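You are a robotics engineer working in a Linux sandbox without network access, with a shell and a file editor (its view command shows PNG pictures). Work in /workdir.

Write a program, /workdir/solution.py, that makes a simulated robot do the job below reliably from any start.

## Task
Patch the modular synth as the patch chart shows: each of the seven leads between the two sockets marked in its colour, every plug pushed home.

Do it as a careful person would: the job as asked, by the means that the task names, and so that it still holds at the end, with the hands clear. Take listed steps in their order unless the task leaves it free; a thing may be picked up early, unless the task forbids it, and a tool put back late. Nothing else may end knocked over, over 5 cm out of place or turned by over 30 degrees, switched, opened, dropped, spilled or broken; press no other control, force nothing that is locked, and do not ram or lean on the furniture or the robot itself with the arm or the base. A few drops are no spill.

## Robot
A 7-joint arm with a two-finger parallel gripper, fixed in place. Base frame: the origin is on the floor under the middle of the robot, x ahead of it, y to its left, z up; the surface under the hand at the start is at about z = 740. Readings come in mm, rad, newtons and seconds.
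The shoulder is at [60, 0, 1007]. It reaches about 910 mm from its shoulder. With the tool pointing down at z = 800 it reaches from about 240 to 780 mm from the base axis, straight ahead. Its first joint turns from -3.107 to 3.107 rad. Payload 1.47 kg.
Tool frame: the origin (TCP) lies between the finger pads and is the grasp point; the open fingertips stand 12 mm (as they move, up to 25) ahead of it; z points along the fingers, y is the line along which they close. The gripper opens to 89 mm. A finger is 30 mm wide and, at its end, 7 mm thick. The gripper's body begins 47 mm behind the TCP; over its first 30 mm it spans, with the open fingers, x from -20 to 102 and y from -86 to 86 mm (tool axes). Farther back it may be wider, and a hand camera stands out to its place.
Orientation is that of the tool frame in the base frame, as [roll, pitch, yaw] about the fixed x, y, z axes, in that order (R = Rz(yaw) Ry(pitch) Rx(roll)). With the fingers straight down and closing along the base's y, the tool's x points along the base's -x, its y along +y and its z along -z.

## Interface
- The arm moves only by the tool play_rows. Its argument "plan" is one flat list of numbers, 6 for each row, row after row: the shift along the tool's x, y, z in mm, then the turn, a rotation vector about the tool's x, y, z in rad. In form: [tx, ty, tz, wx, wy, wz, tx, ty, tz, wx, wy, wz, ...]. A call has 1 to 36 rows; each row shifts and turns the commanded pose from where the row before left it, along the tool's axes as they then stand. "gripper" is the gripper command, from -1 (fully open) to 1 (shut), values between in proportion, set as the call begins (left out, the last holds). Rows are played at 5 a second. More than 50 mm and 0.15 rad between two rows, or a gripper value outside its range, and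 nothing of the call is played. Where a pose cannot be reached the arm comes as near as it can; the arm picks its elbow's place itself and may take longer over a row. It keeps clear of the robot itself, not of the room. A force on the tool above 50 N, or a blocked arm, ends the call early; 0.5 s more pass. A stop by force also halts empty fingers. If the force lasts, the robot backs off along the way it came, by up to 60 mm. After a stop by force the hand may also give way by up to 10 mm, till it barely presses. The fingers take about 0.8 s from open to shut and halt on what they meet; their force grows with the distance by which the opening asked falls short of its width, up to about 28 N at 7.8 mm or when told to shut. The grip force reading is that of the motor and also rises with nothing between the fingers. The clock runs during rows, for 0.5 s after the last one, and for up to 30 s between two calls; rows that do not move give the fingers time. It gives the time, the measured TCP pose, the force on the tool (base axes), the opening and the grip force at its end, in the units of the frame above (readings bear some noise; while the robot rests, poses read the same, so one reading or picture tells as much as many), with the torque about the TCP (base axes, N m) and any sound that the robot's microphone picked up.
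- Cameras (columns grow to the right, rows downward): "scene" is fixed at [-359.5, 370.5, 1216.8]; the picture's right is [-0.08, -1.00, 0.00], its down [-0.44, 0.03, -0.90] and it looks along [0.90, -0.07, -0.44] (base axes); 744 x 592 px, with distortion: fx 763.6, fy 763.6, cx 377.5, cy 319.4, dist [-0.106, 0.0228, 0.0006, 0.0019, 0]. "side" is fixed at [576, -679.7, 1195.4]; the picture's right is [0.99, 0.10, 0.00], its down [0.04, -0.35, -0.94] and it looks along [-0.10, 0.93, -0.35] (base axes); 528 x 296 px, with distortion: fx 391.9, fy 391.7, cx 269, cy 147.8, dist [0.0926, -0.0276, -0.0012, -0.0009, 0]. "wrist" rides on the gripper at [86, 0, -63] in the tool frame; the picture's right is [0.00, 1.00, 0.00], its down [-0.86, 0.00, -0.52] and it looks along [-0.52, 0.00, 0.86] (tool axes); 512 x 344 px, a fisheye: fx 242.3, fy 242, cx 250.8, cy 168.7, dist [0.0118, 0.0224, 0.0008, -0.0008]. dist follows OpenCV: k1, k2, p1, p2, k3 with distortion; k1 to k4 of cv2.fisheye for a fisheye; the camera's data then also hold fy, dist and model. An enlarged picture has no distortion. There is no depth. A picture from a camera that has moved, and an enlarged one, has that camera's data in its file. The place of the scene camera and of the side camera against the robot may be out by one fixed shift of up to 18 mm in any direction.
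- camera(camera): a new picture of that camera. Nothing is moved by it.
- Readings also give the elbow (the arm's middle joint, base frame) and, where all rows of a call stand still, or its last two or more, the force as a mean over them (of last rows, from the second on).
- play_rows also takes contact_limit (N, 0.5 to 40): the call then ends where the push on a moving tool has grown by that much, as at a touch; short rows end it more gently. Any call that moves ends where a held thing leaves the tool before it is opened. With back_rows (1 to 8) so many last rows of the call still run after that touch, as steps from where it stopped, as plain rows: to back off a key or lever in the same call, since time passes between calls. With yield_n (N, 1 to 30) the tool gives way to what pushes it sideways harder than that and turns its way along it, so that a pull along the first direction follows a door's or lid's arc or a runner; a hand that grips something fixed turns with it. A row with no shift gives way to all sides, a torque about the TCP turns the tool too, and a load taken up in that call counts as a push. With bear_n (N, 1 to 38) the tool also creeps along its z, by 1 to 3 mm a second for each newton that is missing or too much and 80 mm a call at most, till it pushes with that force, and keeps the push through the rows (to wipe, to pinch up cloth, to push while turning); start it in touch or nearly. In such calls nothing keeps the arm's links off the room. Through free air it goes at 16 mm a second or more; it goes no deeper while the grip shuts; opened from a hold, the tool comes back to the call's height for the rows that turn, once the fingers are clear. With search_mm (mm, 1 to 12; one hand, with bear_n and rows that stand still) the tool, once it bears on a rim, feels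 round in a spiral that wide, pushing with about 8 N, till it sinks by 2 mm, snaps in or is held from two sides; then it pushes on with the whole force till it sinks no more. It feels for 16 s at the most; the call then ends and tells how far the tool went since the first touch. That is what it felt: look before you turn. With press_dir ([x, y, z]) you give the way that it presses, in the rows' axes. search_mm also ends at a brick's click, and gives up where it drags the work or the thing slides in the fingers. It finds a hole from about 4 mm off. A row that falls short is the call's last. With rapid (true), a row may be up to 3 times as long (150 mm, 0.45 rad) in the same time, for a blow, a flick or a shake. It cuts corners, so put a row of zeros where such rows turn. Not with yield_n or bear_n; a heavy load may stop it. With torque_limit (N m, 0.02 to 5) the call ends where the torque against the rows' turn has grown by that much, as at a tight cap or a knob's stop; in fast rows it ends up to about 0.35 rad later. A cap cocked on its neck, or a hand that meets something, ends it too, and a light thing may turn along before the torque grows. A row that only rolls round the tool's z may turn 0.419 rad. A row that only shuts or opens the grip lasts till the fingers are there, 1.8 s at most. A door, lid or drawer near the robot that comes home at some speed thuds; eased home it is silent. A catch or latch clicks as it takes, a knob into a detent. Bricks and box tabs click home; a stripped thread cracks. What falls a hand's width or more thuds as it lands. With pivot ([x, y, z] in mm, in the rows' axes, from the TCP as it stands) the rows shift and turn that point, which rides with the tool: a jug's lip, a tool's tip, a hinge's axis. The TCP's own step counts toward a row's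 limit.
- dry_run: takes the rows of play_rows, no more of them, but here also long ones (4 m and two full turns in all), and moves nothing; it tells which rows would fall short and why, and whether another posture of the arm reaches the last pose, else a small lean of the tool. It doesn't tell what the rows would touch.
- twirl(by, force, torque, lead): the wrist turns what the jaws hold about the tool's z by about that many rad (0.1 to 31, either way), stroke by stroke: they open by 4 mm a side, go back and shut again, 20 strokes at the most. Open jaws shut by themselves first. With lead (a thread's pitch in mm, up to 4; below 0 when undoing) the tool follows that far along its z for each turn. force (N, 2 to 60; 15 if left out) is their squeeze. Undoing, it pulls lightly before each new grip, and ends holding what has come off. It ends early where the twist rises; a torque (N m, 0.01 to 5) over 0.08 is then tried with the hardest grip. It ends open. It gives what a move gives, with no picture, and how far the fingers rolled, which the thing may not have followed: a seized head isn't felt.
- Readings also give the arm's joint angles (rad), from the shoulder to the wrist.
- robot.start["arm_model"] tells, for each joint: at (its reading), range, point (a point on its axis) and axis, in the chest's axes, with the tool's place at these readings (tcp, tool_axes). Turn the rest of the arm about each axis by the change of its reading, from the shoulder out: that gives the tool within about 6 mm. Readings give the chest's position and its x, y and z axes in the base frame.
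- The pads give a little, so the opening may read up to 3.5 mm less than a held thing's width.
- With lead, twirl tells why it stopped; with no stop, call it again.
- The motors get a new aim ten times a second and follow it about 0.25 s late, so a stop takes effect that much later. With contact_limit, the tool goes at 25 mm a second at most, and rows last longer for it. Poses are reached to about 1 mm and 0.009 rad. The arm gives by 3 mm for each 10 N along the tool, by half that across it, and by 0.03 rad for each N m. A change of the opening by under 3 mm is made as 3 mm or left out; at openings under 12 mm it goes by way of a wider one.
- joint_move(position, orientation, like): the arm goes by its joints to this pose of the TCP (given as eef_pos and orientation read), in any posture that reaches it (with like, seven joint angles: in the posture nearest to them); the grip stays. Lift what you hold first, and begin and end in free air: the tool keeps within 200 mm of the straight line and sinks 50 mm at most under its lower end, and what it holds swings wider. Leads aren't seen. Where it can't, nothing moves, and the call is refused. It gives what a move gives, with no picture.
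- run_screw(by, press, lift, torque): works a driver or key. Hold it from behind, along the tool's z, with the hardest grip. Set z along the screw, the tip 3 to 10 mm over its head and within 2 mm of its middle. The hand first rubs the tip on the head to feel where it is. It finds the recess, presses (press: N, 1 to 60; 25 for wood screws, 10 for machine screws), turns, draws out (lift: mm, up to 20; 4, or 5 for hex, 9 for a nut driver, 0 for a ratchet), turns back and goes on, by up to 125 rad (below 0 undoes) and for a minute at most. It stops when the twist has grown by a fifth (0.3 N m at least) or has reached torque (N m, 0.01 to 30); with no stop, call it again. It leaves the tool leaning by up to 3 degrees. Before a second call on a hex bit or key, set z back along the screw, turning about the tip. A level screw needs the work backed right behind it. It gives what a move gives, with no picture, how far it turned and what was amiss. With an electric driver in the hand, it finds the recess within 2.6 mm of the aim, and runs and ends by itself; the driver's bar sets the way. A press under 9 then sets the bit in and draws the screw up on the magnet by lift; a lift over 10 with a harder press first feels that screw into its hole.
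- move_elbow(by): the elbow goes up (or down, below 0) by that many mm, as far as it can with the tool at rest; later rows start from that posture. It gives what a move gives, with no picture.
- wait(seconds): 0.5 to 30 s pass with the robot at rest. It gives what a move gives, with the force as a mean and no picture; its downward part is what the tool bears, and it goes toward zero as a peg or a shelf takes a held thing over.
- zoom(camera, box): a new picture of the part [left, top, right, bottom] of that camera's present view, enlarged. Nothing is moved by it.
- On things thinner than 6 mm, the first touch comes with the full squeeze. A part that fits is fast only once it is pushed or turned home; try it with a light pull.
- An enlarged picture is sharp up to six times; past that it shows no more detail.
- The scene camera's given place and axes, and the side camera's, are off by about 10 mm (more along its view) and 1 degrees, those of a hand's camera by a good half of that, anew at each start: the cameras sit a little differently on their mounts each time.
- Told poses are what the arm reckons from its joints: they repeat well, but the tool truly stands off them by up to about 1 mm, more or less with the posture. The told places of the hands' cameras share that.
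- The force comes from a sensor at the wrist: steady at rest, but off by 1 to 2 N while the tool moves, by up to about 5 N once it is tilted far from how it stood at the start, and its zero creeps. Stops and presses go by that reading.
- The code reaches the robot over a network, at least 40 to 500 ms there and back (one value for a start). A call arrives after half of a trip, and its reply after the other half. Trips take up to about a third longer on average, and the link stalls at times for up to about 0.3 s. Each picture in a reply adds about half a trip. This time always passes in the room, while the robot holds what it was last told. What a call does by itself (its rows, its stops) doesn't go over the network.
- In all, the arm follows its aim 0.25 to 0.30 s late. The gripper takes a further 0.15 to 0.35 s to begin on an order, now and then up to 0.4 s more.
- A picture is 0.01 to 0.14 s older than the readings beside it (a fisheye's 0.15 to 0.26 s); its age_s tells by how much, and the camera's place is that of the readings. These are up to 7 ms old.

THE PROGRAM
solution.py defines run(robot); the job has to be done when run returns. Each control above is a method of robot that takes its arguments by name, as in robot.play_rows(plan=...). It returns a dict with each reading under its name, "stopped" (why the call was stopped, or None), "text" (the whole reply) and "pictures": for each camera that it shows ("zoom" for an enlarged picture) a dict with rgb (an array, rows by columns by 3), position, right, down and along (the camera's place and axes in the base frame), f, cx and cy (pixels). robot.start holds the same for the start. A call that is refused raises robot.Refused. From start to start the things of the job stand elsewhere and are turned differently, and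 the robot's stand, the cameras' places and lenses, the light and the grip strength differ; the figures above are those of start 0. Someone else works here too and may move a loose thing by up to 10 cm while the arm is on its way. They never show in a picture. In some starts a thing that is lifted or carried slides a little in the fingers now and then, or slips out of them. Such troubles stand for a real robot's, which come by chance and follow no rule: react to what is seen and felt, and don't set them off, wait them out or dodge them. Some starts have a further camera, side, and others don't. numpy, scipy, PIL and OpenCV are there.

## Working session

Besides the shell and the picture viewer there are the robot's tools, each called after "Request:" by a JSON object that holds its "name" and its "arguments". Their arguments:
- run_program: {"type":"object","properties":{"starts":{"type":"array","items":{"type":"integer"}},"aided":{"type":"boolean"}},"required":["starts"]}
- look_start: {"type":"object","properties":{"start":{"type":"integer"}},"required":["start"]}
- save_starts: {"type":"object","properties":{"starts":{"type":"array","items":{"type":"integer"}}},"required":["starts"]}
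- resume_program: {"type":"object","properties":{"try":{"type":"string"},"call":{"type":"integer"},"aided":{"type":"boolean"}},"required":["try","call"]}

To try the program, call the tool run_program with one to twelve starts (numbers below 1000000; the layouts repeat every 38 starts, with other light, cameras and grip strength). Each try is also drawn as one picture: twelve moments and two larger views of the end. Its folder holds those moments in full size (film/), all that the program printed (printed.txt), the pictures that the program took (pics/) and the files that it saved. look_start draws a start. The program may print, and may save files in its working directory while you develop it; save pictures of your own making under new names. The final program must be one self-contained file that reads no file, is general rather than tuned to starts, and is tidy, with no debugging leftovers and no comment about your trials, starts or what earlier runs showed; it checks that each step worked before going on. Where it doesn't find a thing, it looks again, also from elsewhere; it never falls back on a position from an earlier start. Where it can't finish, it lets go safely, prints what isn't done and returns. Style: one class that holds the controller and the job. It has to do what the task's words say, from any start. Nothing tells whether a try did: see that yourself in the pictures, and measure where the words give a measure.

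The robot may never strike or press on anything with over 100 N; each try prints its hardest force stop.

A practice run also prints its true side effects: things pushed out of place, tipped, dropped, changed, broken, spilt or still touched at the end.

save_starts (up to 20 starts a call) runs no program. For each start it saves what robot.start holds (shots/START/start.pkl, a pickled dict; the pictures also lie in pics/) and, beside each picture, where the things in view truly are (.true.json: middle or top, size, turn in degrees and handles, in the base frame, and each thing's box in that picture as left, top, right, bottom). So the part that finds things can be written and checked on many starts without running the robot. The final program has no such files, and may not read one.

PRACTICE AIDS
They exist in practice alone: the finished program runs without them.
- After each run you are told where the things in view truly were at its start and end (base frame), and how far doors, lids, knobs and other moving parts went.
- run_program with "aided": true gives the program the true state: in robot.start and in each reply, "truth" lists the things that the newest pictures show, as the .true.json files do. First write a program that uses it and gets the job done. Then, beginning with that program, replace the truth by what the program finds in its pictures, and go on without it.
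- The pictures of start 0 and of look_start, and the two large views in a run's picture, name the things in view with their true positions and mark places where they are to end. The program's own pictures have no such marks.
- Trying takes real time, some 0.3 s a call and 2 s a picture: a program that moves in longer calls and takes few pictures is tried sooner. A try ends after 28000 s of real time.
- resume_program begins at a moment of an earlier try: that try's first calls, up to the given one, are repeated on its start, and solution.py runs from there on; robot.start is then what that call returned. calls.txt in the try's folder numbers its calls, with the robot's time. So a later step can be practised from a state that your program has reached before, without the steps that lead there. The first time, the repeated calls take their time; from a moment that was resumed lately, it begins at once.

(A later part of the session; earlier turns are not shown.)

```bash
cd /workdir; cat src/45_grips.py src/60_job.py src/62_find.py
```

```text
# ---------------------------------------------------------------- grips

def lowest_corner(pose):
    """The height of the lowest corner of the fingertips, opened for a plug."""
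    return pose.out([[x, y * (GAP / 2 + 7), CORNER[2]] for x in (-15, 15) for y in (-1, 1)])[:, 2].min()


@dataclass(frozen=True)
class Grip:
    """How the hand holds a barrel: at an angle to it, the camera on the pin's side (1) or the cord's."""
    angle: float
    side: int
    along: float
    roll: float = 0.0

    @property
    def for_plugging(self):
        return replace(self, roll=0.0) in PLUGGING

    def down(self, plug):
        return turn(plug.a * self.roll) @ unit(plug.a * plug.a[2] - UP)

    def on(self, plug):
        """The hand's pose: the fingertips' lowest corner so far along the plug, past its axis or on the table."""
        eased = Plug(plug.p, unit(plug.a * [1, 1, 0.5])) if plug.on_table else plug
        down, c, s = self.down(eased), np.cos(self.angle), np.sin(self.angle)
        R = axes(eased.a * c + down * s, self.side * (eased.a * s - down * c))
        corner = CORNER * [self.side * (1 if c >= 0 else -1), 1, 1]
        pose = Frame(plug.behind(self.along) + GRIP_DEPTH * down - R @ corner, R)
        if plug.on_table:
            return pose.shifted(UP * (TABLE + BARREL_RADIUS - GRIP_DEPTH - lowest_corner(pose)))
        return pose

    def before(self, plug):
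        """The pose from which the hand takes a last look and closes in."""
        pose = self.on(plug)
        return pose.shifted(-45 * pose.R[:, 2] - 10 * self.down(plug))


def centred(angle):
    """How far along a plug the fingertips' lowest corner is when the pads are centred on its barrel."""
    slope = np.tan(angle)
    return BARREL_LENGTH / 2 + np.clip(GRIP_DEPTH * (slope - 1 / slope) / 2, -15, 15)


PLUGGING = [Grip(np.radians(angle), -1, 28.0) for angle in (75, 79, 68)]


AS_TAKEN = Plug(np.array([-13.5, 0.0, 28.5]), np.array([-np.sin(PLUGGING[0].angle), 0.0, np.cos(PLUGGING[0].angle)]))


def presenting(held, tip, camera):
    """The hand's pose, at this heading, in which a held plug stands upright with its tip at a place."""
    R = leaning(camera, np.arccos(held.a[2]))
    R = turn(np.cross(R @ held.a, -UP)) @ R
    return Frame(tip - R @ held.tip, R)


def carrying(held, middle, camera):
    """The hand's pose, at this heading, in which a held plug lies level about a place."""
    R = leaning(camera, np.arccos(held.a[2]) - np.pi / 2)
    return Frame(middle - R @ held.middle, R)


def pushing(shoulder, camera):
    """The hand's pose with the fingers' lower edges just behind the barrel of a standing plug."""
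    R = leaning(camera, PLUGGING[0].angle)
    return Frame(shoulder + UP * (BARREL_LENGTH + 4) - R @ LEDGE, R)


def grips_on(plug):
    """Grips for plugging, and others by which a plug can only be moved about, each with what speaks against it."""
    rolls = np.radians([0, -8, 8] if plug.on_table else [0, -15, 15, -35, 35, -60, 60, -90, 90])
    grips = list(zip((0.0, 0.3, 0.5), PLUGGING)) + [
        (3 + 0.8 * np.cos(angle) ** 2 + 0.04 * shift, Grip(angle, side, centred(angle) + shift))
        for angle, shift, side in product(np.radians([45, 60, 75, 89, 105, 120, 135]), (0, 7), (1, -1))]
    return [(cost + abs(roll) * (5 if plug.on_table else 0.4), replace(grip, roll=roll))
            for (cost, grip), roll in product(grips, rolls)]


def underfoot(views, pose):
    """How much of any lead lies where the fingers of this pose come down."""
    x, y = np.meshgrid(np.linspace(-15, 15, 11), [-19, -15, -11.5, -8.5, 8.5, 11.5, 15, 19])
    ends = pose.out(np.stack([x, y, np.full_like(x, CORNER[2])], -1)).reshape(-1, 3)
    lowest = ends[:, 2].min()
    backs = ends[ends[:, 2] < lowest + 1] - np.array([3, 6, 9, 12])[:, None, None] * pose.R[:, 2]
    points = np.vstack([ends, *backs])
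    points = points[points[:, 2] < lowest + 6] * [1, 1, 0] + UP * (lowest + 3)
    seen = [np.max([view.sample(points[None], like)[0] for like in view.likes.values()], 0) for view in views]
    return np.sqrt(6 * np.min(seen, 0).mean())


def lead_order(patch):
    """The leads in an order that fills a back socket, where possible, before the one in front of it."""
    order, left = [], dict(patch)
    while left:
        waiting = {socket for pair in left.values() for socket in pair}
        order.append(min(left, key=lambda name: (
            sum((1, column) in waiting - set(left[name]) for row, column in left[name] if row == 0),
            -sum(row for row, _ in left[name]), min(column for _, column in left[name]))))
        del left[order[-1]]
    return order


# ---------------------------------------------------------------- the controller and the job

class Failed(Exception):
    """A step did not work."""


class NoWay(Failed):
    """A move was not begun, for want of reach or room."""


class Patcher:
    def __init__(self, robot):
        self.robot = robot
        self.chain = Chain.of(robot.start)
        self.bias = np.zeros(3)
        self.held = None
        self.grip = None
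        self.heard = ""
        self.note(robot.start)
        self.wrist = View.of(robot.start["pictures"]["wrist"])
        self.eye = Frame(self.tool.into(self.wrist.frame.p), self.tool.R.T @ self.wrist.frame.R)
        self.mount = np.zeros(6)
        self.room = None
        self.sightings = []
        self.grey = None
        self.patch = {}
        self.hints = {colour: [] for colour in COLOURS}
        self.litter = Litter()
        self.seated = set()
        self.random = np.random.default_rng(0)
        self.doubt = 0.0

    # ------------------------------------------------------------ moving

    def note(self, reply):
        self.reply = reply
        self.tool = Frame(reply["eef_pos"] + self.bias,
                          Rotation.from_euler("xyz", reply["orientation"]).as_matrix())
        self.joints = np.array(reply["joint angles"], float)
        self.force = np.array(reply["wrist_force"], float)
        self.opening = reply["gripper_width"]
        self.heard += reply.get("heard", "")
        if self.held and self.opening < 2:
            raise Failed("the plug slipped out of the fingers")

    def play(self, rows, opening=None, **options):
        """Play rows; returns why they were stopped, if they were."""
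        if opening is not None and abs(opening - self.opening) > 1.5:
            options["gripper"] = float(np.clip(1 - opening / 44.5, -1, 1))
        for first in range(0, len(rows), 36):
            self.note(self.robot.play_rows(plan=np.ravel(rows[first:first + 36]).tolist(), **options))
            if self.reply["stopped"]:
                return self.reply["stopped"]
        return None

    def follow(self, poses, still=0, **options):
        return self.play(rows_along(self.tool, poses) + [np.zeros(6)] * still, **options)

    def spare(self, postures, opening, near=None):
        """The room to spare for hand and links in each of these postures."""
        places, facings, points, spins = self.chain.forward(postures)
        return np.minimum(self.room.clearance([Frame(*pose) for pose in zip(places, facings)], opening,
                                              link_spheres(points, places), near),
                          self.chain.from_mast(points, spins)[0] + 18)

    def stops_along(self, track, opening, near, needs):
        """Few places on a track between which the joints can go straight, or None if it isn't clear.

        `needs` is the room wanted from solid things and from loops of cord; near the ends, less will do.
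        """
        def gaps(postures):
            return np.column_stack([self.spare(postures, opening, near), self.room.from_loops(self.chain.poses(postures))])

        places, ends, stops = self.chain.forward(track)[0], gaps(track[[0, -1]]) - [3, 15], [0]
        while stops[-1] < len(track) - 1:
            for k in range(len(track) - 1, stops[-1], -3):
                line = np.linspace(track[stops[-1]], track[k], k - stops[-1] + 1)
                at = self.chain.forward(line)[0]
                off = np.linalg.norm(at[:, None] - places, axis=-1)
                if off.min(1).max() > (25 if self.held else 80) or at[:, 2].min() < at[[0, -1], 2].min() - 25:
                    continue
                if (gaps(line) >= np.minimum((ends + 0.12 * off[:, [0, -1], None]).min(1), needs)).all():
                    stops.append(k)
                    break
            else:
                return None
        return stops[1:]

    def hop(self, pose, posture):
        """Go by the joints to a pose; returns whether the robot found a way."""
        try:
            self.note(self.robot.joint_move(position=(pose.p - self.bias).tolist(), like=posture.tolist(),
                                            orientation=Rotation.from_matrix(pose.R).as_euler("xyz").tolist()))
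        except self.robot.Refused:
            return False
        if self.reply["stopped"]:
            raise Failed(self.reply["stopped"])
        return True

    def go_along(self, track, stops, goal):
        """Hop from stop to stop, in shorter hops where the robot finds no way; returns whether it got there."""
        poses, at = self.chain.poses(track[:-1]) + [goal], 0
        while stops:
            if not self.hop(poses[stops[0]], track[stops[0]]):
                if stops[0] - at > 3:
                    stops = [(at + stops[0]) // 2] + stops
                    continue
                if not self.held:
                    return False
                if self.follow(glide(self.tool, poses[stops[0]])):
                    raise Failed(self.reply["stopped"])
            at, *stops = stops
        return True

    def tracks_to(self, goal, tethered, like):
        """Tracks from here to a pose, the likeliest first."""
        like, pull = (self.joints, 0.4 if tethered else 0.08) if like is None else (like, 1.0)
        last, cost = self.chain.postures([goal], like, pull)
        if np.isfinite(cost[0]):
            for height, radius in product((0, 50, 100), (0, 1)) if tethered else product((0, 70, 150, 260), (0, 1, 470)):
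                yield self.chain.sweep(self.joints, last[0], height, radius)
                if height == radius == 0:
                    tracks, follows = self.chain.trace(self.joints[None], [glide(self.tool, goal, 24)])
                    if follows[0] and self.chain.strain(tracks[0, -1:])[0] < cost + 0.5:
                        yield tracks[0]

    def travel(self, goal, opening=None, near=None, tethered=False, like=None):
        """Go through free air to a pose, in an easy posture or in one like a given one."""
        width, tried = max(self.opening, opening or 0), []
        for needs in ((18, 0), (8, 0), (8, -np.inf), (0, -np.inf)):
            for k, track in enumerate(self.tracks_to(goal, tethered, like)):
                stops = None if k in tried else self.stops_along(track, width, near, needs)
                if stops and self.go_along(track, stops, goal):
                    if opening is not None and abs(opening - self.opening) > 1.5:
                        self.play([np.zeros(6)] * 4, opening)
                    return
                if stops:
                    tried.append(k)
                    break
        raise NoWay("there is no clear way")

    # ------------------------------------------------------------ looking

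    def eye_pose(self, target, distance, R, slant=0.3):
        """The pose with this orientation whose camera sees the target, past the fingertips."""
        return Frame(target - R @ (self.eye.p + distance * np.array([-np.sin(slant), 0, np.cos(slant)])), R)

    def picture(self, target, radius):
        """An enlarged picture of what lies around a target; the tool's reading is tied to the camera's."""
        told = Frame(self.tool.out(self.eye.p), self.tool.R @ self.eye.R)
        camera = mounted(replace(self.wrist, frame=told), self.mount)
        size = np.array(camera.rgb.shape[1::-1])
        middle = np.clip(camera.project(target), 20, size - 20)
        half = max(22.0, camera.focal[0] * np.arctan2(radius, np.linalg.norm(target - camera.frame.p)))
        reach = np.minimum([half, 0.7 * half], np.minimum(middle, size - middle))
        box = np.round(np.r_[middle - reach, middle + reach]).astype(int).tolist()
        view = View.of(self.robot.zoom(camera="wrist", box=box)["pictures"]["zoom"])
        R = view.frame.R @ self.eye.R.T
        self.tool = Frame(view.frame.p - R @ self.eye.p, R)
        self.bias = self.tool.p - self.reply["eef_pos"]
        view = mounted(view, self.mount)
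        if self.grey is not None:
            view.likes = likenesses(view, self.grey)
        return view

    def view_from(self, pose, target, radius, opening=None):
        self.travel(pose, opening, near=target)
        self.play([np.zeros(6)])
        return self.picture(target, radius)

    def look_at(self, target, distance, radius, unlike=(), opening=None):
        """Look down on a place from an easy pose that is unlike those of some earlier views."""
        outward = np.cross(-UP, unit(target * [1, 1, 0]))[:2]
        poses = [self.eye_pose(target, distance, from_stance(np.r_[outward * lean, camera]))
                 for camera in stance(self.tool.R)[2] + np.radians(np.arange(0, 360, 30))
                 for lean in (-0.2, 0.0, 0.25, 0.5)]
        postures, cost = self.chain.postures(poses)
        cost[self.spare(postures, max(self.opening, opening or 0), target) < 20] = np.inf
        cost += np.maximum(0, -self.room.from_loops(poses)) / 20
        for k, pose in enumerate(poses):
            eye = pose.out(self.eye.p)
            sight = unit(eye - target)
            cost[k] += (0.15 * np.abs(postures[k] - self.joints).max() + 2 * (1 - sight[2])
                        + 3 * self.room.hides(eye, target + UP * 8)
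                        + sum(3 * max(0, 1 - np.linalg.norm(sight - unit(view.frame.p - target)) / 0.45)
                              for view in unlike))
        for k in np.argsort(cost)[:4]:
            if np.isfinite(cost[k]):
                try:
                    view = self.view_from(poses[k], target, radius, opening)
                except Failed:
                    continue
                self.litter.note(view, self.grey)
                return view
        raise Failed("no pose to look from")

    # ------------------------------------------------------------ learning the scene

    def front_pose(self, target, distance, side, lean, slant):
        """A pose that sees the target from in front of the synth, turned so far to the side."""
        camera = bearing_of(-self.room.synth.R[:, 1]) + np.radians(side)
        return self.eye_pose(target, distance, leaning(camera, np.radians(lean)), slant)

    def sight_synth(self, view, reach):
        """Add the sockets in a view to the sightings, and fit synth and camera to all of these."""
        guess = synth_near(view, self.room.synth, reach)[0]
        found = find_sockets(view, guess, 10)
        if len(found) < 6:
            return False
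        sightings = self.sightings + [(unmounted(view, self.mount), found)]
        synth, mount, misfit = fit_synth(sightings, self.room.synth if self.sightings else guess)
        if misfit > 0.12:
            return False
        self.sightings, self.room.synth, self.mount = sightings, synth, mount
        return True

    def find_synth(self):
        """Find the synth in the pictures at hand, then by looking around, and fit it coarsely."""
        pictures = self.robot.start["pictures"]
        views = [View.of(pictures[name]) for name in ("scene", "wrist")]
        for bearing in (None, 0.0, 0.8, -0.8):
            if bearing is not None:
                self.travel(Frame(450 * heading(bearing) + UP * (TABLE + 380), leaning(bearing + 1.5, 0)))
                views = [View.of(self.robot.camera(camera=name)["pictures"][name]) for name in ("scene", "wrist")]
            for guess in synth_candidates(views, 2):
                self.room = Room(guess, chart_frame(guess, 0, 215, 0), self.chain.points[0])
                try:
                    view = self.view_from(self.front_pose(guess.p, 340, 60, -5, 0.3), guess.p, 240)
                except Failed:
                    continue
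                self.sightings = []
                if self.sight_synth(view, 60):
                    self.grey = light_grey(view, self.room.synth)
                    return
        raise Failed("the synth was not found")

    def read_patch(self):
        """Find the chart and read which two sockets each colour joins."""
        self.room.chart = chart_frame(self.room.synth, 0, 215, 0)
        for side, distance in ((15, 420), (0, 400), (-20, 380), (25, 380)):
            target = self.room.chart.p
            try:
                view = self.view_from(self.front_pose(target, distance, side, -42, 0.42), target, 310)
            except Failed:
                continue
            chart, fit = find_chart(view, self.room.synth)
            if fit > 0.55:
                self.room.chart = chart
                marked = read_chart(view, chart)
                if fit > 0.75 and len(marked) == len(COLOURS) and all(len(pair) == 2 for pair in marked.values()):
                    return marked
        raise Failed("the chart could not be read")

    def calibrate(self):
        """Look at the sockets from above and from poses like those of the work, to learn how the camera sits."""
        for u, distance, side, lean in ((40, 230, 90, 25), (-40, 230, -90, 25), (-90, 170, -30, -30),
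                                        (0, 190, 25, -35), (90, 170, 35, -30)):
            target = self.room.synth.out([u, 0, 0])
            with suppress(NoWay):
                view = self.view_from(self.front_pose(target, distance, side, lean, 0.42), target, 0.62 * distance)
                self.sight_synth(view, 30 if len(self.sightings) < 3 else 8)
        if len(self.sightings) < 4:
            raise Failed("the sockets could not be measured")

    # ------------------------------------------------------------ finding loose plugs

    def anchor(self, colour):
        """The back of the lead's plug that is in a socket already, or None."""
        for socket in self.patch[colour]:
            if socket in self.room.plugs:
                return self.room.synth.out(socket_place(socket) + UP * PLUG_BACK)
        return None

    def is_free(self, colour):
        return self.anchor(colour) is None

    def likely_place(self, colour):
        """Where a plug that was not found is likeliest to be."""
        if self.is_free(colour):
            cells = np.argwhere(self.litter.maps[colour])[:, ::-1]
            return np.r_[self.litter.LOW + self.litter.CELL * np.median(cells, 0), TABLE] if len(cells) else self.room.synth.p
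        return self.anchor(colour) - 100 * self.room.synth.R[:, 1] - 60 * UP

    def is_loose(self, colour, plug):
        """Whether a loose plug of this lead could be there."""
        u, v, _ = self.room.synth.into(plug.middle)
        anchor = self.anchor(colour)
        if anchor is not None and not 14 < np.linalg.norm((plug.middle - anchor)[:2]) < 380:
            return False
        return abs(u) < 480 and abs(v) < 330 and self.room.distance(plug.middle[None], plug.middle)[0] > -2

    def survey(self, places=((-290, -10), (0, -150), (290, -10)), distance=400):
        """Look over the table and note where each lead's plugs seem to be."""
        seen = {colour: [] for colour in COLOURS}
        for u, v in places:
            try:
                view = self.look_at(self.room.synth.out([u, v, -PANEL_HEIGHT]), distance, 0.72 * distance, opening=GAP)
            except Failed:
                continue
            for colour in COLOURS:
                for level in (TABLE, TABLE + PANEL_HEIGHT):
                    for score, plug in guess_plugs([view], colour, [level + BARREL_RADIUS], [0.0], 6):
                        hidden = self.room.hides(view.frame.p, plug.middle)
                        on_top = self.room.distance(plug.middle[None] - UP * 20, plug.middle)[0] < 10
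                        if score > 0.4 and self.is_loose(colour, plug) and not hidden and (level == TABLE or on_top):
                            seen[colour].append((score - 0.2 * (level > TABLE), plug.middle))
        for colour, spots in seen.items():
            self.hints[colour] = []
            for _, place in sorted(spots, key=lambda spot: -spot[0]):
                if all(np.linalg.norm(place - other) > 70 for other in self.hints[colour]):
                    self.hints[colour].append(place)

    def plugs_near(self, colour, target):
        """The lead's loose plugs around a place, each with the two views that show it."""
        views = [self.look_at(target, 290, 150, opening=GAP)]
        for _ in range(2):
            views.append(self.look_at(target, 270, 140, views, GAP))
            found = []
            for pair in ([views[-1], earlier] for earlier in views[:-1]):
                for score, plug in guess_plugs(pair, colour, TABLE + np.arange(5.5, 90, 7),
                                               np.radians([-75, -50, -25, 0, 25]), 6):
                    if score > 0.45 and self.is_loose(colour, plug):
                        plug, share = fit_plug(pair, colour, plug)
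                        if plug.bottom < TABLE + 3:
                            plug, share = fit_plug(pair, colour, plug, resting_on(TABLE, 0.4, plug, 0.1), (1.5, 0.9))
                        if share > 0.6 and score + share > 1.35 and self.is_loose(colour, plug):
                            found.append((plug, pair))
            if found:
                return found
        return []

    def locate(self, colour):
        """Look for the lead's loose plugs where they were last, then all over the table."""
        for places in (None, ((0, -120), (-290, -10), (290, -10)), ((-170, 30), (170, 30), (-250, -170), (250, -170))):
            if places:
                self.survey(places)
            for target in self.hints[colour][:3]:
                try:
                    found = self.plugs_near(colour, target)
                except Failed:
                    continue
                if found:
                    self.hints[colour] = [found[0][0].middle]
                    return found
        return []
```

```bash
cd /workdir; cat src/64_take.py src/66_plug.py src/68_main.py
```

```text
    # ------------------------------------------------------------ taking a plug

    def awkwardness(self, poses, opening, near=None):
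        """The strain of the easiest posture at each pose; infinite where there is no room."""
        cost = np.full(len(poses), np.inf)
        free = np.flatnonzero(self.room.clearance(poses, opening, near=near) > 1) if poses else []
        if len(free):
            postures, strain = self.chain.postures([poses[k] for k in free])
            cost[free] = np.where(self.spare(postures, opening, near) > 1, strain, np.inf)
        return cost

    def best_grips(self, found):
        """The plugs found, with the grips on them for which there is room, best first."""
        options = []
        for plug, views in found:
            grips = grips_on(plug)
            poses = [grip.on(plug) for _, grip in grips]
            strains = np.maximum(self.awkwardness(poses, GAP, plug.behind(60)),
                                 self.awkwardness([grip.before(plug) for _, grip in grips], GAP, plug.behind(60)))
            for (cost, grip), pose, strain in zip(grips, poses, strains):
                if strain < 3:
                    cost += strain + 2 * underfoot(views, pose) + 0.3 * (not plug.on_table)
                    options.append((cost + self.doubt * self.random.random(), plug, grip))
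        return [option[1:] for option in sorted(options, key=lambda option: option[0])]

    def nudge(self, goal, tolerance):
        """Correct the tool's pose until it is within a tolerance of a goal close by."""
        for _ in range(3):
            self.follow(glide(self.tool, goal), 2)
            if self.reply["stopped"]:
                raise Failed(self.reply["stopped"])
            if np.linalg.norm(self.tool.out(CORNER) - goal.out(CORNER)) < tolerance:
                return

    def feel(self, way, length, limit=3.0, step=1.0):
        """Go straight on in small steps; returns whether something was touched."""
        count = int(np.ceil(length / step))
        return bool(self.play([np.r_[way @ self.tool.R * length / count, 0, 0, 0]] * count, contact_limit=limit))

    def shift(self, by, **options):
        return self.follow(glide(self.tool, self.tool.shifted(by)), **options)

    def close_on(self, colour, plug, grip):
        """Close the fingers on a plug, given in the tool frame."""
        self.play([np.zeros(6)] * 2, opening=0)
        self.held, self.grip = Plug(plug.p * [1, 0, 1], unit(plug.a * [1, 0, 1])), grip
        if not 8.5 < self.opening < 12:
            raise Failed(f"the fingers did not close on the {colour} plug's barrel")

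    def draw_near(self, options):
        """Go to before the first of some plugs and grips that there is a way to, and return these."""
        for plug, grip in options[:8]:
            with suppress(NoWay):
                self.travel(grip.before(plug), GAP, near=plug.behind(60))
                return plug, grip
        raise NoWay("there is no way to the plug")

    def grasp(self, colour, plug, grip):
        """Take a last look at a plug, feel for what it lies on, and close the fingers on it."""
        self.play([np.zeros(6)])
        view = self.picture(plug.middle, 42)
        seen, share = fit_plug([view], colour, plug, near_to(plug, view.frame.p, 1.0, 0.04), (5.0, 2.5, 1.2))
        if share < 0.45 or np.linalg.norm(seen.middle - plug.middle) > 7:
            raise Failed(f"the {colour} plug is not where it was")
        plug = seen if seen.on_table == plug.on_table else Plug(seen.p * [1, 1, 0] + plug.p * UP, plug.a)
        pose, down = grip.on(plug), -UP if plug.on_table else grip.down(plug)
        self.nudge(pose.shifted(-16 * down), 1.5)
        self.shift(pose.p - 6 * down - self.tool.p)
        touched = self.feel(down, 9 if plug.on_table else 6, step=1.2)
        if (pose.p - self.tool.p) @ down > 3.2:
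            raise Failed(f"the fingers met something beside the {colour} plug")
        if touched:
            self.shift(-0.7 * down)
        self.close_on(colour, plug.into(pose), grip)

    def release(self):
        """Open the fingers and draw them back."""
        self.play([np.zeros(6)] * 3, opening=GAP)
        self.held = None
        self.follow(glide(self.tool, self.tool.shifted(UP * 16))
                    + glide(self.tool.shifted(UP * 16), self.tool.shifted(UP * 40 - 30 * self.tool.R[:, 2])))

    def holding_at(self, place, R):
        return Frame(place - R @ self.held.middle, R)

    def lift(self):
        self.shift(UP * 30 - 25 * self.tool.R[:, 2])

    def hoist(self):
        """Lift the whole lead by the held plug, and take it around the synth to its front."""
        synth, edge, R = self.room.synth, self.room.edge, leaning(stance(self.tool.R)[2], 0)
        above = self.tool.out(self.held.middle) * [1, 1, 0]
        above = above + edge.R[:, 1] * max(0, 90 - edge.into(above)[1])
        above = above * np.clip(np.linalg.norm(above), 290, 620) / np.linalg.norm(above) + UP * (TABLE + HANGING)
        self.travel(self.holding_at(above, R), near=self.tool.p)
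        u, v, w = synth.into(above)
        if v > -90 and abs(u) > 150:
            with suppress(NoWay):
                self.travel(self.holding_at(synth.out([np.sign(u) * max(abs(u), 250), -130, w]), R))

    def lay_out(self, landing, goal, R):
        """Let the other plug of a free lead come down at a landing, and draw the held one on toward a goal."""
        self.hoist()
        for share, height, pause in DESCENT:
            place = (landing + share * (goal - landing)) * [1, 1, 0] + UP * (TABLE + height)
            with suppress(NoWay):
                self.travel(self.holding_at(place, R), tethered=share > 0)
            if pause:
                self.note(self.robot.wait(seconds=pause))

    def handy_spot(self, colour):
        """A way for the held plug to lie, not far off, in which it can be taken for plugging."""
        synth, anchor, now = self.room.synth, self.anchor(colour), self.held.out_of(self.tool)
        u, v, angle = (ticks.ravel() for ticks in np.meshgrid(
            np.arange(-340, 341, 20), np.arange(-240, 81, 20), np.radians(np.arange(0, 360, 20))))
        p, a = synth.out(np.column_stack([u, v, 0 * u + BARREL_RADIUS - PANEL_HEIGHT])), way_of(angle, 0 * u)

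        def around(alongs, acrosses):
            along, across = (ticks.reshape(-1, 1, 1) for ticks in np.meshgrid(alongs, acrosses))
            return p - along * a + across * np.cross(UP, a)

        radii = np.hypot(p[:, 0], p[:, 1])
        costs = (12 * self.litter.at(around(np.arange(-10, 45, 6), np.arange(-21, 22, 6)), colour).mean(0)
                 + np.maximum(0, 45 - self.room.on_table(around([-10, 40], [0])).min(0)) / 8
                 + np.abs(radii - np.clip(radii, 330, 640)) / 30
                 + np.linalg.norm((p - now.p)[:, :2], axis=1) / 200 + self.doubt * self.random.random(len(p)))
        if anchor is None:
            costs += 1 - a @ now.a + np.maximum(0, 10 - self.room.on_table(around([90, 150], [-40, 40])).min(0)) / 15
        else:
            cord = p - PLUG_BACK * a - anchor
            length = np.linalg.norm(cord, axis=1)
            costs += np.abs(length - TETHER + 20) / 40 + 9 * (length > TETHER) + 1 - (unit(cord) * a).sum(1)
        best = np.argsort(costs)[:200]
        spots = [Plug(p[k], a[k]) for k in best]
        costs = costs[best] + sum(np.minimum(6, self.awkwardness([grip.on(spot) for spot in spots], GAP + 12))
                                  for grip in (PLUGGING[0], replace(self.grip, roll=0.0)))
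        return spots[costs.argmin()]

    def lay_down(self, colour):
        """Set the held plug down on a handy spot."""
        spot = self.handy_spot(colour)
        pose = replace(self.grip, roll=0.0).on(spot)
        if self.is_free(colour):
            self.travel(pose.shifted(UP * 45), near=self.tool.p, tethered=True)
        else:
            self.shift(UP * max(0, TABLE + 125 - self.tool.p[2]))
            self.travel(pose.shifted(UP * 90), tethered=True)
            self.travel(pose.shifted(UP * 25), tethered=True)
        self.hints[colour] = [spot.middle]
        self.follow(glide(self.tool, pose.shifted(UP * 6)))
        self.feel(-UP, 9, step=1.5)

    def tug(self, colour, target):
        """Take a lead by its cord, near a plug that the fingers cannot get at, and draw it out before the synth."""
        synth, anchor, views = self.room.synth, self.anchor(colour), []
        for _ in range(3):
            views.append(self.look_at(target, 300, 170, views, GAP))
        options = []
        for point, way in zip(*cord_points(views, colour)):
            tips = point * [1, 1, 0] + UP * max(point[2] - 8, TABLE + 1)
            for camera, roll in product(bearing_of(way) + np.array([0, np.pi]), (0, -0.25, 0.25)):
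                R = turn(heading(camera) * roll) @ leaning(camera, 0)
                pose = Frame(tips - R[:, 2] * CORNER[2], R)
                cost = np.linalg.norm(point - target) / 60 + 2 * abs(roll) + self.doubt * self.random.random()
                if anchor is None or np.linalg.norm(point - anchor) > 70:
                    options.append((cost, point, pose.shifted(UP * max(0, TABLE + 1 - lowest_corner(pose)))))
        costs = [cost for cost, _, _ in options] + self.awkwardness([pose for _, _, pose in options], GAP + 8, target)
        if not np.isfinite(costs).any():
            raise Failed(f"the {colour} lead cannot be reached")
        _, point, pose = options[costs.argmin()]
        self.travel(pose.shifted(-70 * pose.R[:, 2]), GAP, near=point)
        self.nudge(pose.shifted(-12 * pose.R[:, 2]), 2.0)
        self.feel(pose.R[:, 2], 13, step=1.5)
        self.play([np.zeros(6)] * 2, opening=0)
        local = synth.into(point)
        if anchor is None:
            goal = [np.clip(local[0], -200, 200), -170]
            self.travel(self.tool.shifted(UP * 240), near=point)
            self.travel(self.tool.shifted(synth.out([*goal, 0]) - synth.out([*local[:2], 0])), tethered=True)
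        else:
            root = synth.into(anchor)[:2]
            span = np.clip(np.linalg.norm(local[:2] - root), 150, 200)
            goal = root + span * unit(unit(local[:2] - root) + [0, -2.0])
            self.shift(UP * max(15, 45 - local[2]), contact_limit=4)
            self.shift(synth.out([*goal, 0]) - synth.out([*local[:2], 0]), contact_limit=4)
        if synth.into(self.tool.p)[1] < CASE_V[0] - 55:
            self.shift(UP * (TABLE + 18 - lowest_corner(self.tool)), contact_limit=4)
        self.hints[colour] = [self.tool.p * [1, 1, 0] + UP * TABLE]
        self.release()

    def take(self, colour):
        """Get a plug of this lead into the grip for plugging."""
        for _ in range(4):
            found = self.locate(colour)
            options = self.best_grips(found)
            if not options:
                self.tug(colour, found[0][0].back if found else self.likely_place(colour))
                continue
            self.grasp(colour, *self.draw_near(options))
            if self.grip.for_plugging:
                return
            self.lift()
            self.lay_down(colour)
            self.release()
        raise Failed(f"the {colour} plug could not be taken")

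    def check_held(self, spreads):
        """See how the held plug sits in the fingers now; returns whether it was seen."""
        guess = self.held.out_of(self.tool)
        plug, plain = fit_rims(self.picture(guess.behind(8), 22), guess, spreads)
        if plain > 0.5:
            self.held = plug.into(self.tool)
        return plain > 0.5

    # ------------------------------------------------------------ plugging in

    def stand_ups(self, held, place, camera, back):
        """Tracks that stand a level plug up, beginning so far before a socket's place; each with its cost."""
        level = carrying(held, place - back * heading(camera) + UP * 85, camera)
        raised, *onward = [presenting(held, place - min(back, ahead) * heading(camera) + UP * height, camera)
                           for ahead, height in ((60, 48), (0, 22), (0, 4 - DETENT))]
        (first, last), costs = self.chain.postures([level, raised])
        traced, follows = self.chain.trace(first[None], [glide(level, raised, 24)])
        for track, works in ((self.chain.sweep(first, last, 0, 0), np.isfinite(costs[1])), (traced[0], follows[0])):
            rest, arrives = self.chain.trace(track[-1:], [onward])
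            aside = np.cross(self.chain.forward(track)[0] - level.p, unit(raised.p - level.p))
            if np.isfinite(costs[0]) and works and arrives[0] and np.linalg.norm(aside, axis=1).max() < 20:
                tight = np.maximum(0, 3 - self.spare(np.vstack([track[::2], rest[0]]), NARROW).min())
                yield 0.3 * self.chain.strain(track)[0].max() + self.chain.strain(rest[0])[0].max() + tight, track

    def entry(self, held, socket, favoured):
        """The best way into a socket, turned about so far to the side: its cost, the hand's heading and its track."""
        place, ahead = self.room.synth.out(socket_place(socket)), bearing_of(self.room.synth.R[:, 1])
        options = []
        for side in np.radians(np.arange(-50, 51, 10)):
            room = self.room.clearance([presenting(held, place - UP * (DETENT - 4), ahead + side)], NARROW)[0]
            cost = abs(side - favoured) + max(0, 6 - room) / 10 + self.doubt * self.random.random()
            options += [(cost + extra, ahead + side, back) for back, extra in ((120, 0), (70, 0.4), (20, 1.2)) if room > -2]
        best = 12, None, None
        for cost, camera, back in sorted(options):
            if cost < best[0] - 0.4:
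                for strain, track in self.stand_ups(held, place, camera, back):
                    if cost + strain < best[0]:
                        best = cost + strain, camera, track
        return best

    def next_socket(self, colour, way):
        """The lead's next socket; its first plug goes where its cord then bends, this way, toward the other."""
        return min(set(self.patch[colour]) - set(self.room.plugs), key=lambda end: (way * end[1], -end[0]))

    def bring(self, colour):
        """Take the held plug to above its socket; returns the socket and the hand's heading there."""
        synth, anchor = self.room.synth, self.anchor(colour)
        way = 1 if self.litter.bends_left(colour, self.held.out_of(self.tool)) else -1
        socket = self.next_socket(colour, way)
        self.lift()
        self.check_held((2.0, 1.0, 0.12))
        _, camera, track = self.entry(self.held, socket, -way * ASKEW if anchor is None else 0.0)
        if track is None:
            raise NoWay("there is no room for the hand at the socket")
        level, raised = self.chain.poses(track[[0, -1]])
        if anchor is None:
            landing = synth.out([socket_place(socket)[0] + LANDING[0] * way, LANDING[1], -PANEL_HEIGHT])
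            landing += self.room.edge.R[:, 1] * max(0, 35 - self.room.edge.into(landing)[1])
            self.lay_out(landing, synth.out(socket_place(socket)), level.R)
            self.hints[colour] = [(3 * landing + synth.out(socket_place(socket))) / 4]
        else:
            self.shift(UP * max(0, TABLE + 130 - self.tool.p[2]) + 30 * unit(anchor - self.tool.p))
        self.travel(level, tethered=True, like=track[0])
        self.go_along(track, self.stops_along(track, self.opening, None, (-5, -np.inf)) or [len(track) - 1], raised)
        self.nudge(presenting(self.held, synth.out(socket_place(socket)) + UP * 22, camera), 3.0)
        return socket, camera

    def find_socket(self, socket):
        """Where a socket is, as seen between the fingers or else by the bare sockets around it."""
        synth, bare = self.room.synth, set(SOCKETS) - set(self.room.plugs)
        place = synth.out(socket_place(socket))
        for radius, sockets in ((30, [socket]), (120, [other for other in bare if abs(other[1] - socket[1]) <= 3])):
            view = self.picture(place, radius)
            found = find_sockets(view, synth, 4, sockets, 3.5)
            if found:
                rays = view.rays(np.array(list(found.values())))
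                seen = view.frame.p + rays * (place[2] - view.frame.p[2]) / rays[:, 2:]
                return place + np.median(seen - synth.out([socket_place(other) for other in found]), 0)
        raise Failed("no socket is seen")

    def depth_in(self, place):
        return place[2] - self.tool.out(self.held.tip)[2]

    def hover(self, tip, camera, tolerance):
        """Stand the held plug upright with its tip at a place close by."""
        pose = presenting(self.held, tip, camera)
        if not 0.9 < np.arccos(self.held.a[2]) < 1.5 or self.room.clearance([pose], self.opening)[0] < -3:
            raise Failed("the plug has turned in the fingers")
        self.nudge(pose, tolerance)

    def set_in(self, colour, socket, camera):
        """Set the held plug into a socket down to the detent, pecking where the hole is likeliest."""
        self.check_held((1.5, 0.7, 0.08))
        self.hover(self.room.synth.out(socket_place(socket)) + UP * 11, camera, 2.0)
        place = self.find_socket(socket)
        self.check_held((1.0, 0.7, 0.08))
        along, across = np.meshgrid(np.arange(-5, 5.1, 0.25), np.arange(-3, 3.1, 0.25))
        holes = place + along[..., None] * heading(camera) + across[..., None] * heading(camera + np.pi / 2)
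        belief = (1 + (along / 1.3) ** 2 + (across / 1.0) ** 2) ** -2
        for _ in range(10):
            best = np.unravel_index(cv2.GaussianBlur(belief, (0, 0), 2.5).argmax(), belief.shape)
            self.hover(holes[best] + UP * 2.5, camera, 0.4)
            self.feel(-UP, 8)
            self.feel(-UP, DETENT + 3 - self.depth_in(place), 8)
            self.check_held((0.7, 0.7, 0.05))
            if self.depth_in(place) > DETENT - 3:
                return place
            sight = unit(self.held.tip - self.eye.p)
            slide = np.clip(self.depth_in(place) - RIM_DEPTH, -4, 4) / (self.tool.R @ sight)[2]
            self.held = Plug(self.held.p + slide * sight, self.held.a)
            missed = np.linalg.norm((holes - self.tool.out(self.held.tip))[..., :2], axis=-1)
            belief *= 1 - 0.9 * np.exp(-missed ** 4)
            self.shift(UP * 5)
        raise Failed(f"the {colour} plug did not find its socket")

    def push_home(self, socket, place, camera):
        """Take a standing plug behind its barrel and push until it is down; returns whether it is."""
        self.held = None
        for height in PIN_LENGTH - DETENT + np.array([0, 3, 6]):
            self.play([np.zeros(6)] * 3, opening=NARROW)
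            self.nudge(pushing(place + UP * height, camera), 0.8)
            self.play([np.zeros(6)] * 2, opening=0)
            if self.opening < 9:
                break
        if self.opening < 2.5:
            self.forget(socket)
            raise Failed("the plug did not stay in its socket")
        rock = np.r_[heading(camera) @ self.tool.R, 0, 0, 0]
        self.heard = ""
        for force, rocks in ((14, 0), (22, 0), (30, 0), (38, 0), (38, 1)):
            rows = np.outer([1, 1, -1, -1, -1, -1, 1, 1] if rocks else [0] * 6, 1.3 * rock)
            self.play(rows, bear_n=force, yield_n=6, press_dir=(-UP @ self.tool.R).tolist())
            down = self.tool.out(LEDGE)[2] < place[2] + BARREL_LENGTH + 2
            if down or "snap" in self.heard:
                break
        home = "snap" in self.heard or (down and 5 < self.opening < 8.5)
        self.shift(UP * 0.2 * max(0, self.force[2]))
        self.play([np.zeros(6)] * 3, opening=NARROW)
        return home

    def forget(self, socket):
        """Note that a socket is bare again."""
        self.room.plugs = tuple(other for other in self.room.plugs if other != socket)
        self.seated.discard(socket)

    def withdraw(self):
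        """Draw the open fingers back from the synth and tip them down, so that no cord stays on the hand."""
        back = -unit(self.tool.R[:, 2] * [1, 1, 0])
        self.shift(UP * 12 + 40 * back)
        for length, lean in ((65, 0.7), (45, 0.5)):
            with suppress(NoWay):
                return self.travel(Frame(self.tool.p + length * back + UP * 30, leaning(bearing_of(-back), lean)),
                                   tethered=True)

    def plug_in(self, colour):
        """Put the next plug of a lead into its socket."""
        self.take(colour)
        socket, camera = self.bring(colour)
        place = self.set_in(colour, socket, camera)
        self.room.plugs += (socket,)
        if self.push_home(socket, place, camera) or self.push_home(socket, place, camera):
            self.seated.add(socket)
        self.withdraw()

    # ------------------------------------------------------------ the whole job

    def prepare(self):
        self.find_synth()
        self.patch = self.read_patch()
        self.calibrate()
        front = self.look_at(self.room.synth.out([0, -170, -PANEL_HEIGHT]), 400, 290)
        self.room.edge = find_edge(front, self.room.synth)
        self.survey()

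    def let_go(self, colour):
        """After a step has failed: put down what is held, and lift the open hand clear."""
        if self.held and self.opening > 8:
            with suppress(Failed):
                self.lay_down(colour)
        self.held = None
        self.hints[colour].insert(0, self.tool.out(CORNER) * [1, 1, 0] + UP * TABLE)
        self.release()

    def patch_lead(self, colour, failures):
        """Plug in what is loose of a lead, until so many steps have failed."""
        self.doubt = 0.0
        while failures and not set(self.patch[colour]) <= set(self.room.plugs):
            try:
                self.plug_in(colour)
                self.doubt = 0.0
            except Failed as trouble:
                print(f"{colour} lead: {trouble}")
                self.let_go(colour)
                self.doubt += 0.5
                failures -= 1
```

```bash
cd /workdir; cat dev/rec.py dev/e6.py dev/mk.py dev/ed.py dev/ck.py dev/hi.sh dev/at.sh dev/pic.py dev/montage.py
```

```text
import pickle, time, sys, os, traceback
np.set_printoptions(precision=2, suppress=True, linewidth=200)
LOG=open('log.txt','a',buffering=1)
def log(*a): print(*a,file=LOG)
class Rec:
    """dev proxy: logs calls"""
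    def __init__(s, robot, n=0):
        s._r=robot; s.start=robot.start; s.Refused=robot.Refused; s.n=n; s.t0=time.time(); s.truth=robot.start.get('truth'); s.t=robot.start.get('t',0); s.maxf=0
    def __getattr__(s, name):
        f=getattr(s._r,name)
        def call(**k):
            s.n+=1
            try: r=f(**k)
            except s.Refused as e: log(f'   [{s.n}] {name} REFUSED',str(e)[:30],np.round(k.get('like',0),1)); s.n-=1; raise
            if r.get('truth') is not None and r.get('pictures'): s.truth=r['truth']
            o={a:(np.round(b,2).tolist() if isinstance(b,(list,float)) else b) for a,b in k.items() if a not in('plan','like','orientation','position','press_dir')}
            if 'eef_pos' in r:
                s.t=r['t']
                log(f"   [{s.n} t={r['t']}] {name} {len(k.get('plan',[]))//6} {o or ''} p={r['eef_pos']} F={r['wrist_force']} w={r['gripper_width']} q={np.round(r['joint angles'],1).tolist()}", r.get('heard',''), (r['stopped'] or '')[:70], r.get('fell short',''))
            else:
                log(f"   [{s.n}] {name} {o}")
                if name=='zoom' and k['camera']=='wrist' and J[0] is not None and DISC:
                    j=J[0]; v=View.of(r['pictures']['zoom']); R=v.frame.R@j.eye.R.T; p=v.frame.p-R@j.eye.p
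                    log('   disc base',p-j.tool.p,'cam',v.frame.p-j.tool.out(j.eye.p),'rot(mrad)',1000*turn_between(j.tool.R,R),'z',j.tool.R[:,2],'x',j.tool.R[:,0])
            return r
        return call
def fmt(x):
    if isinstance(x,Plug): return f'Plug({x.p},{x.a})'
    if isinstance(x,Grip): return f'Grip({np.degrees(x.angle):.0f},{x.side},{x.along:.0f},{np.degrees(x.roll):.0f})'
    if isinstance(x,View): return 'V'
    if isinstance(x,Frame): return f'F({x.p})'
    if isinstance(x,(list,tuple)): return '['+','.join(fmt(y) for y in x[:4])+']'
    if isinstance(x,dict): return str(list(x))
    if isinstance(x,np.ndarray) and x.ndim>1: return f'{x[0].round(1)}..{x[-1].round(1)}' if x.shape[1]==7 else 'M'
    if isinstance(x,(float,np.floating)): return f'{x:.2f}'
    return str(x)
J=[None]; DISC=False
def checkpoint(tag):
    j=J[0]; d={k:v for k,v in j.__dict__.items() if k not in('robot','reply','random')}
    d['sightings']=[(replace(v,rgb=v.rgb[:,:,:0],likes=None),f) for v,f in d['sightings']]
    d['litter']={c:np.packbits(m) for c,m in j.litter.maps.items()}
    def plain(x):
        if hasattr(x,'__dataclass_fields__'): return ('@',type(x).__name__,{k:plain(v) for k,v in x.__dict__.items()})
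        if isinstance(x,dict): return {k:plain(v) for k,v in x.items()}
        if isinstance(x,(list,tuple)): return type(x)(plain(y) for y in x)
        return x
    os.makedirs('ck',exist_ok=True); pickle.dump(plain(d),open(f'ck_{j.robot.n}.pkl','wb')); log(f'CK {j.robot.n} {tag}')
def restore(robot,tr,n):
    def back(x):
        if isinstance(x,tuple) and len(x)==3 and isinstance(x[0],str) and x[0]=='@': return globals()[x[1]](**{k:back(v) for k,v in x[2].items()})
        if isinstance(x,dict): return {k:back(v) for k,v in x.items()}
        if isinstance(x,(list,tuple)): return type(x)(back(y) for y in x)
        return x
    j=Patcher.__new__(Patcher); j.__dict__=back(pickle.load(open(f'/workdir/runs/{tr}/ck_{n}.pkl','rb')))
    L=Litter()
    for c,m in j.litter.items(): L.maps[c]=np.unpackbits(m)[:L.maps[c].size].reshape(L.maps[c].shape).astype(bool)
    j.litter=L; j.robot=Rec(robot,n); j.reply=robot.start
    j.__dict__.setdefault('bias',np.zeros(3)); j.random=np.random.default_rng(1); j.__dict__.setdefault('doubt',0.0)
    J[0]=j; return j
SNAP=set()
def snap(tag,cams=('scene',)):
    j=J[0]
    for cam in cams:
        try:
            v=View.of(J[1]['pictures'][cam]); c=v.project(j.room.synth.out([0,-50,40])); s=v.focal[0]*270/np.linalg.norm(j.room.synth.p-v.frame.p)
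            H,W=v.rgb.shape[:2]
            r=j.robot.zoom(camera=cam,box=[int(max(0,c[0]-s)),int(max(0,c[1]-.8*s)),int(min(W,c[0]+s)),int(min(H,c[1]+.8*s))])
            cv2.imwrite(f'd_{j.robot.n:04d}_{tag}.jpg',r['pictures']['zoom']['rgb'][...,::-1])
        except Exception as e: log('snap failed',e)
def trace(owner,names):
    for name in names:
        def wrap(f,name=name):
            def g(*a,**k):
                args=a[1:] if owner is Patcher else a
                if owner is Patcher: log(f'> {name}',*map(fmt,args))
                try: r=f(*a,**k)
                except Failed as e: log(f'! {name} Failed: {e}'); raise
                j=J[0]
                if r is not None or name in('check_held',): log(f'< {name}',fmt(r),*(['held',fmt(j.held)] if name in('check_held',) else []))
                if name in SNAP: snap(name)
                return r
            return g
        if owner is Patcher: setattr(Patcher,name,wrap(getattr(Patcher,name)))
        else: globals()[name]=wrap(globals()[name])
trace(Patcher,'find_synth read_patch calibrate survey locate plugs_near grasp release hoist lay_down close_on handy_spot lay_out tug let_go draw_near take check_held bring find_socket withdraw set_in push_home plug_in entry sight_synth'.split())
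trace(None,['fit_plug','fit_rims'])
def near(tag,point,r=70):
    j=J[0]; v=View.of(J[1]['pictures']['scene']); c=v.project(point); s=max(45,v.focal[0]*r/np.linalg.norm(point-v.frame.p))
    H,W=v.rgb.shape[:2]
    a=j.robot.zoom(camera='scene',box=[int(max(0,c[0]-s)),int(max(0,c[1]-.8*s)),int(min(W,c[0]+s)),int(min(H,c[1]+.8*s))])['pictures']['zoom']['rgb']
    cv2.imwrite(f'n_{j.robot.n:04d}_{tag}.jpg',a[...,::-1])
def here(robot,tr,ck,n,start):
    j=restore(robot,tr,ck); j.robot.n=n; J.append(pickle.load(open(f'/workdir/shots/{start}/start.pkl','rb')))
    j.note(j.robot.wait(seconds=0.5)); return j
def run(robot):
    j=Patcher(Rec(robot)); J[0]=j; J.append(robot.start)
    SNAP.update('grasp withdraw tug let_go'.split())
    try:
        j.prepare(); checkpoint('prepared')
        for colour in lead_order(j.patch):
            j.patch_lead(colour,3); print(colour,[int(s in j.seated) for s in j.patch[colour]],round(j.robot.t),end='; '); checkpoint(colour)
            if not set(j.patch[colour])<=set(j.room.plugs): break
    except Exception as e: print(repr(e)); log(traceback.format_exc())
import sys,glob
src=''.join(open(f).read() for f in sorted(glob.glob('/workdir/src/*.py')))
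for n in sys.argv[1:]: src+='\n\n'+open(f'/workdir/dev/{n}.py').read()
compile(src,'solution.py','exec'); open('/workdir/solution.py','w').write(src); print(len(src.splitlines()),'lines')
def sub(p,a,b):
    p='/workdir/'+p; s=open(p).read(); assert s.count(a)==1,(p,a,s.count(a)); open(p,'w').write(s.replace(a,b))
def between(p,a,b,new):
    p='/workdir/'+p; s=open(p).read(); i=s.index(a); k=s.index(b,i+1) if b else len(s); open(p,'w').write(s[:i]+new+s[k:])
import sys,json,re,numpy as np,cv2,glob,pickle,types,os
sys.path.insert(0,'/workdir/dev')
S=types.ModuleType('S'); sys.modules['S']=S
exec(''.join(open(f).read() for f in sorted(glob.glob('/workdir/src/*.py'))),S.__dict__)
np.set_printoptions(precision=2,suppress=True,linewidth=200)
def job(tr,n):
    def back(x):
        if isinstance(x,tuple) and len(x)==3 and isinstance(x[0],str) and x[0]=='@': return getattr(S,x[1])(**{k:back(v) for k,v in x[2].items()})
        if isinstance(x,dict): return {k:back(v) for k,v in x.items()}
        if isinstance(x,(list,tuple)): return type(x)(back(y) for y in x)
        return x
    j=S.Patcher.__new__(S.Patcher); j.__dict__=back(pickle.load(open(f'/workdir/runs/{tr}/ck_{n}.pkl','rb')))
    L=S.Litter()
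    for c,m in j.litter.items(): L.maps[c]=np.unpackbits(m)[:L.maps[c].size].reshape(L.maps[c].shape).astype(bool)
    j.litter=L; return j
def view(j,run,n):
    d=json.load(open(f'/workdir/runs/{run}/pics/{n:03d}_zoom.json')); d['rgb']=cv2.imread(f'/workdir/runs/{run}/pics/{n:03d}_zoom.png')[...,::-1].copy()
    v=S.mounted(S.View.of(d),j.mount); v.likes=S.likenesses(v,j.grey); return v
#!/bin/bash
# hi.sh RUN [from-pattern] [n]: high-level log
awk -v pat="${2:-CK .* prepared}" '$0~pat{f=1} f' /workdir/runs/$1/log.txt | awk '
/^   \[[0-9]+ t=/{match($0,/[0-9]+/); n=substr($0,RSTART,RLENGTH); if($0~/thud|click|force on the tool (rose|above|went)|blocked|left the/) print "  ",n,substr($0,length($0)-60); next}
/REFUSED/{if(n!=last) print "   REF",n,substr($0,length($0)-38); last=n; next}
/^(! |CK |> (let_go|tug|lay_down|survey|set_in)|< (draw_near|plugs_near|push_home|handy_spot|fit_rims))/{print n,$0}' | sed -e 's/  */ /g; s/,\[V,V\]//g; s/Plug//g; s/\.\([0-9]\)[0-9]\([] ]\)/.\1\2/g; s/fit_rims.*,\([0-9.]*\)\]$/rims \1/' | cut -c1-150 | awk '/rims/{r=r" "$NF; next} {if(r){print "   rims"r; r=""} print}' | head -${3:-60}
#!/bin/bash
# at.sh RUN from to : log between call numbers
awk -v a=$2 -v b=$3 '/^   \[[0-9]+/{match($0,/[0-9]+/); n=substr($0,RSTART,RLENGTH)+0} n>=a && n<=b' /workdir/runs/$1/log.txt | grep -v -e "zoom {" -e "^ *File" -e '\^\^' -e '^< fit_' -e '^> check' -e '^< locate' -e '^> draw_near' | sed -e "s/play_rows/r/; s/joint_move 0/jm/; s/'contact_limit'/lim/; s/stopped in row \([0-9]*\).*/STOP\1/; s/  */ /g; s/'gripper'/g/; s/'bear_n'/bear/; s/, 'yield_n': [0-9]*//; s/, / /g; s/ t=[0-9.]*//" | { if [ -z "$Q" ]; then sed -e 's/ q=\[[^]]*\]//'; else cat; fi; } | cut -c1-150
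"""pic(run, n): the zoom picture of logged call n"""
import re,glob
def pics(run):
    ns=[int(m.group(1)) for m in re.finditer(r'\[(\d+)\] zoom',open(f'/workdir/runs/{run}/log.txt').read())]
    fs=sorted(glob.glob(f'/workdir/runs/{run}/pics/*_zoom.png'),key=lambda f:int(f.split('/')[-1].split('_')[0]))
    return ns,fs
def before(run,pattern,k=1):
    """zoom pictures taken last before each log line that matches"""
    ns,fs=pics(run); out=[]; i=-1
    for line in open(f'/workdir/runs/{run}/log.txt'):
        if re.search(r'\[\d+\] zoom',line): i+=1
        if re.search(pattern,line): out+=fs[max(0,i-k+1):i+1]
    return out
if __name__=='__main__':
    import sys; print(' '.join(f for run in sys.argv[3:] for f in before(run,sys.argv[1],int(sys.argv[2]))))
import sys, cv2, numpy as np
def montage(ims, cols, scale=1.0):
    h=max(i.shape[0] for i in ims); w=max(i.shape[1] for i in ims)
    rows=(len(ims)+cols-1)//cols
    M=np.zeros((rows*h,cols*w,3),np.uint8)
    for k,i in enumerate(ims):
        r,c=divmod(k,cols); M[r*h:r*h+i.shape[0],c*w:c*w+i.shape[1]]=i
    if scale!=1: M=cv2.resize(M,None,fx=scale,fy=scale,interpolation=cv2.INTER_AREA if scale<1 else cv2.INTER_CUBIC)
    return M
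if __name__=='__main__':
    out,cols,scale=sys.argv[1],int(sys.argv[2]),float(sys.argv[3])
    ims=[]
    for f in sys.argv[4:]:
        i=cv2.imread(f); cv2.putText(i,f[-32:],(3,14),0,0.45,(0,255,255),1); ims.append(i)
    cv2.imwrite(out,montage(ims,cols,scale))
```

```bash
cd /workdir; cp -r src dev/src_038; ls runs/038_start14 | head -60; ls runs/038_start14/film; ls start0/pics; du -sh runs; df -h /workdir | tail -1
```

```text
calls.txt
ck
ck_138.pkl
ck_241.pkl
ck_34.pkl
ck_541.pkl
ck_644.pkl
ck_743.pkl
ck_847.pkl
ck_949.pkl
d_0051_grasp.jpg
d_0090_withdraw.jpg
d_0108_grasp.jpg
d_0138_withdraw.jpg
d_0157_grasp.jpg
d_0195_withdraw.jpg
d_0211_grasp.jpg
d_0241_withdraw.jpg
d_0270_grasp.jpg
d_0306_withdraw.jpg
d_0324_grasp.jpg
d_0349_let_go.jpg
d_0368_grasp.jpg
d_0493_let_go.jpg
d_0509_grasp.jpg
d_0541_withdraw.jpg
d_0559_grasp.jpg
d_0598_withdraw.jpg
d_0617_grasp.jpg
d_0644_withdraw.jpg
d_0662_grasp.jpg
d_0699_withdraw.jpg
d_0715_grasp.jpg
d_0743_withdraw.jpg
d_0760_grasp.jpg
d_0799_withdraw.jpg
d_0816_grasp.jpg
d_0847_withdraw.jpg
d_0866_grasp.jpg
d_0902_withdraw.jpg
d_0919_grasp.jpg
d_0949_withdraw.jpg
film
film.png
log.txt
pics
printed.txt
solution.py
00_0s.png
01_54s.png
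02_88s.png
03_144s.png
04_203s.png
05_315s.png
06_436s.png
07_628s.png
08_737s.png
09_911s.png
10_1064s.png
11_1251s.png
000_scene.json
000_scene.png
000_side.json
000_side.png
000_wrist.json
000_wrist.png
2.1G	runs
/dev/vda        252G  3.7G   78G   5% /
```

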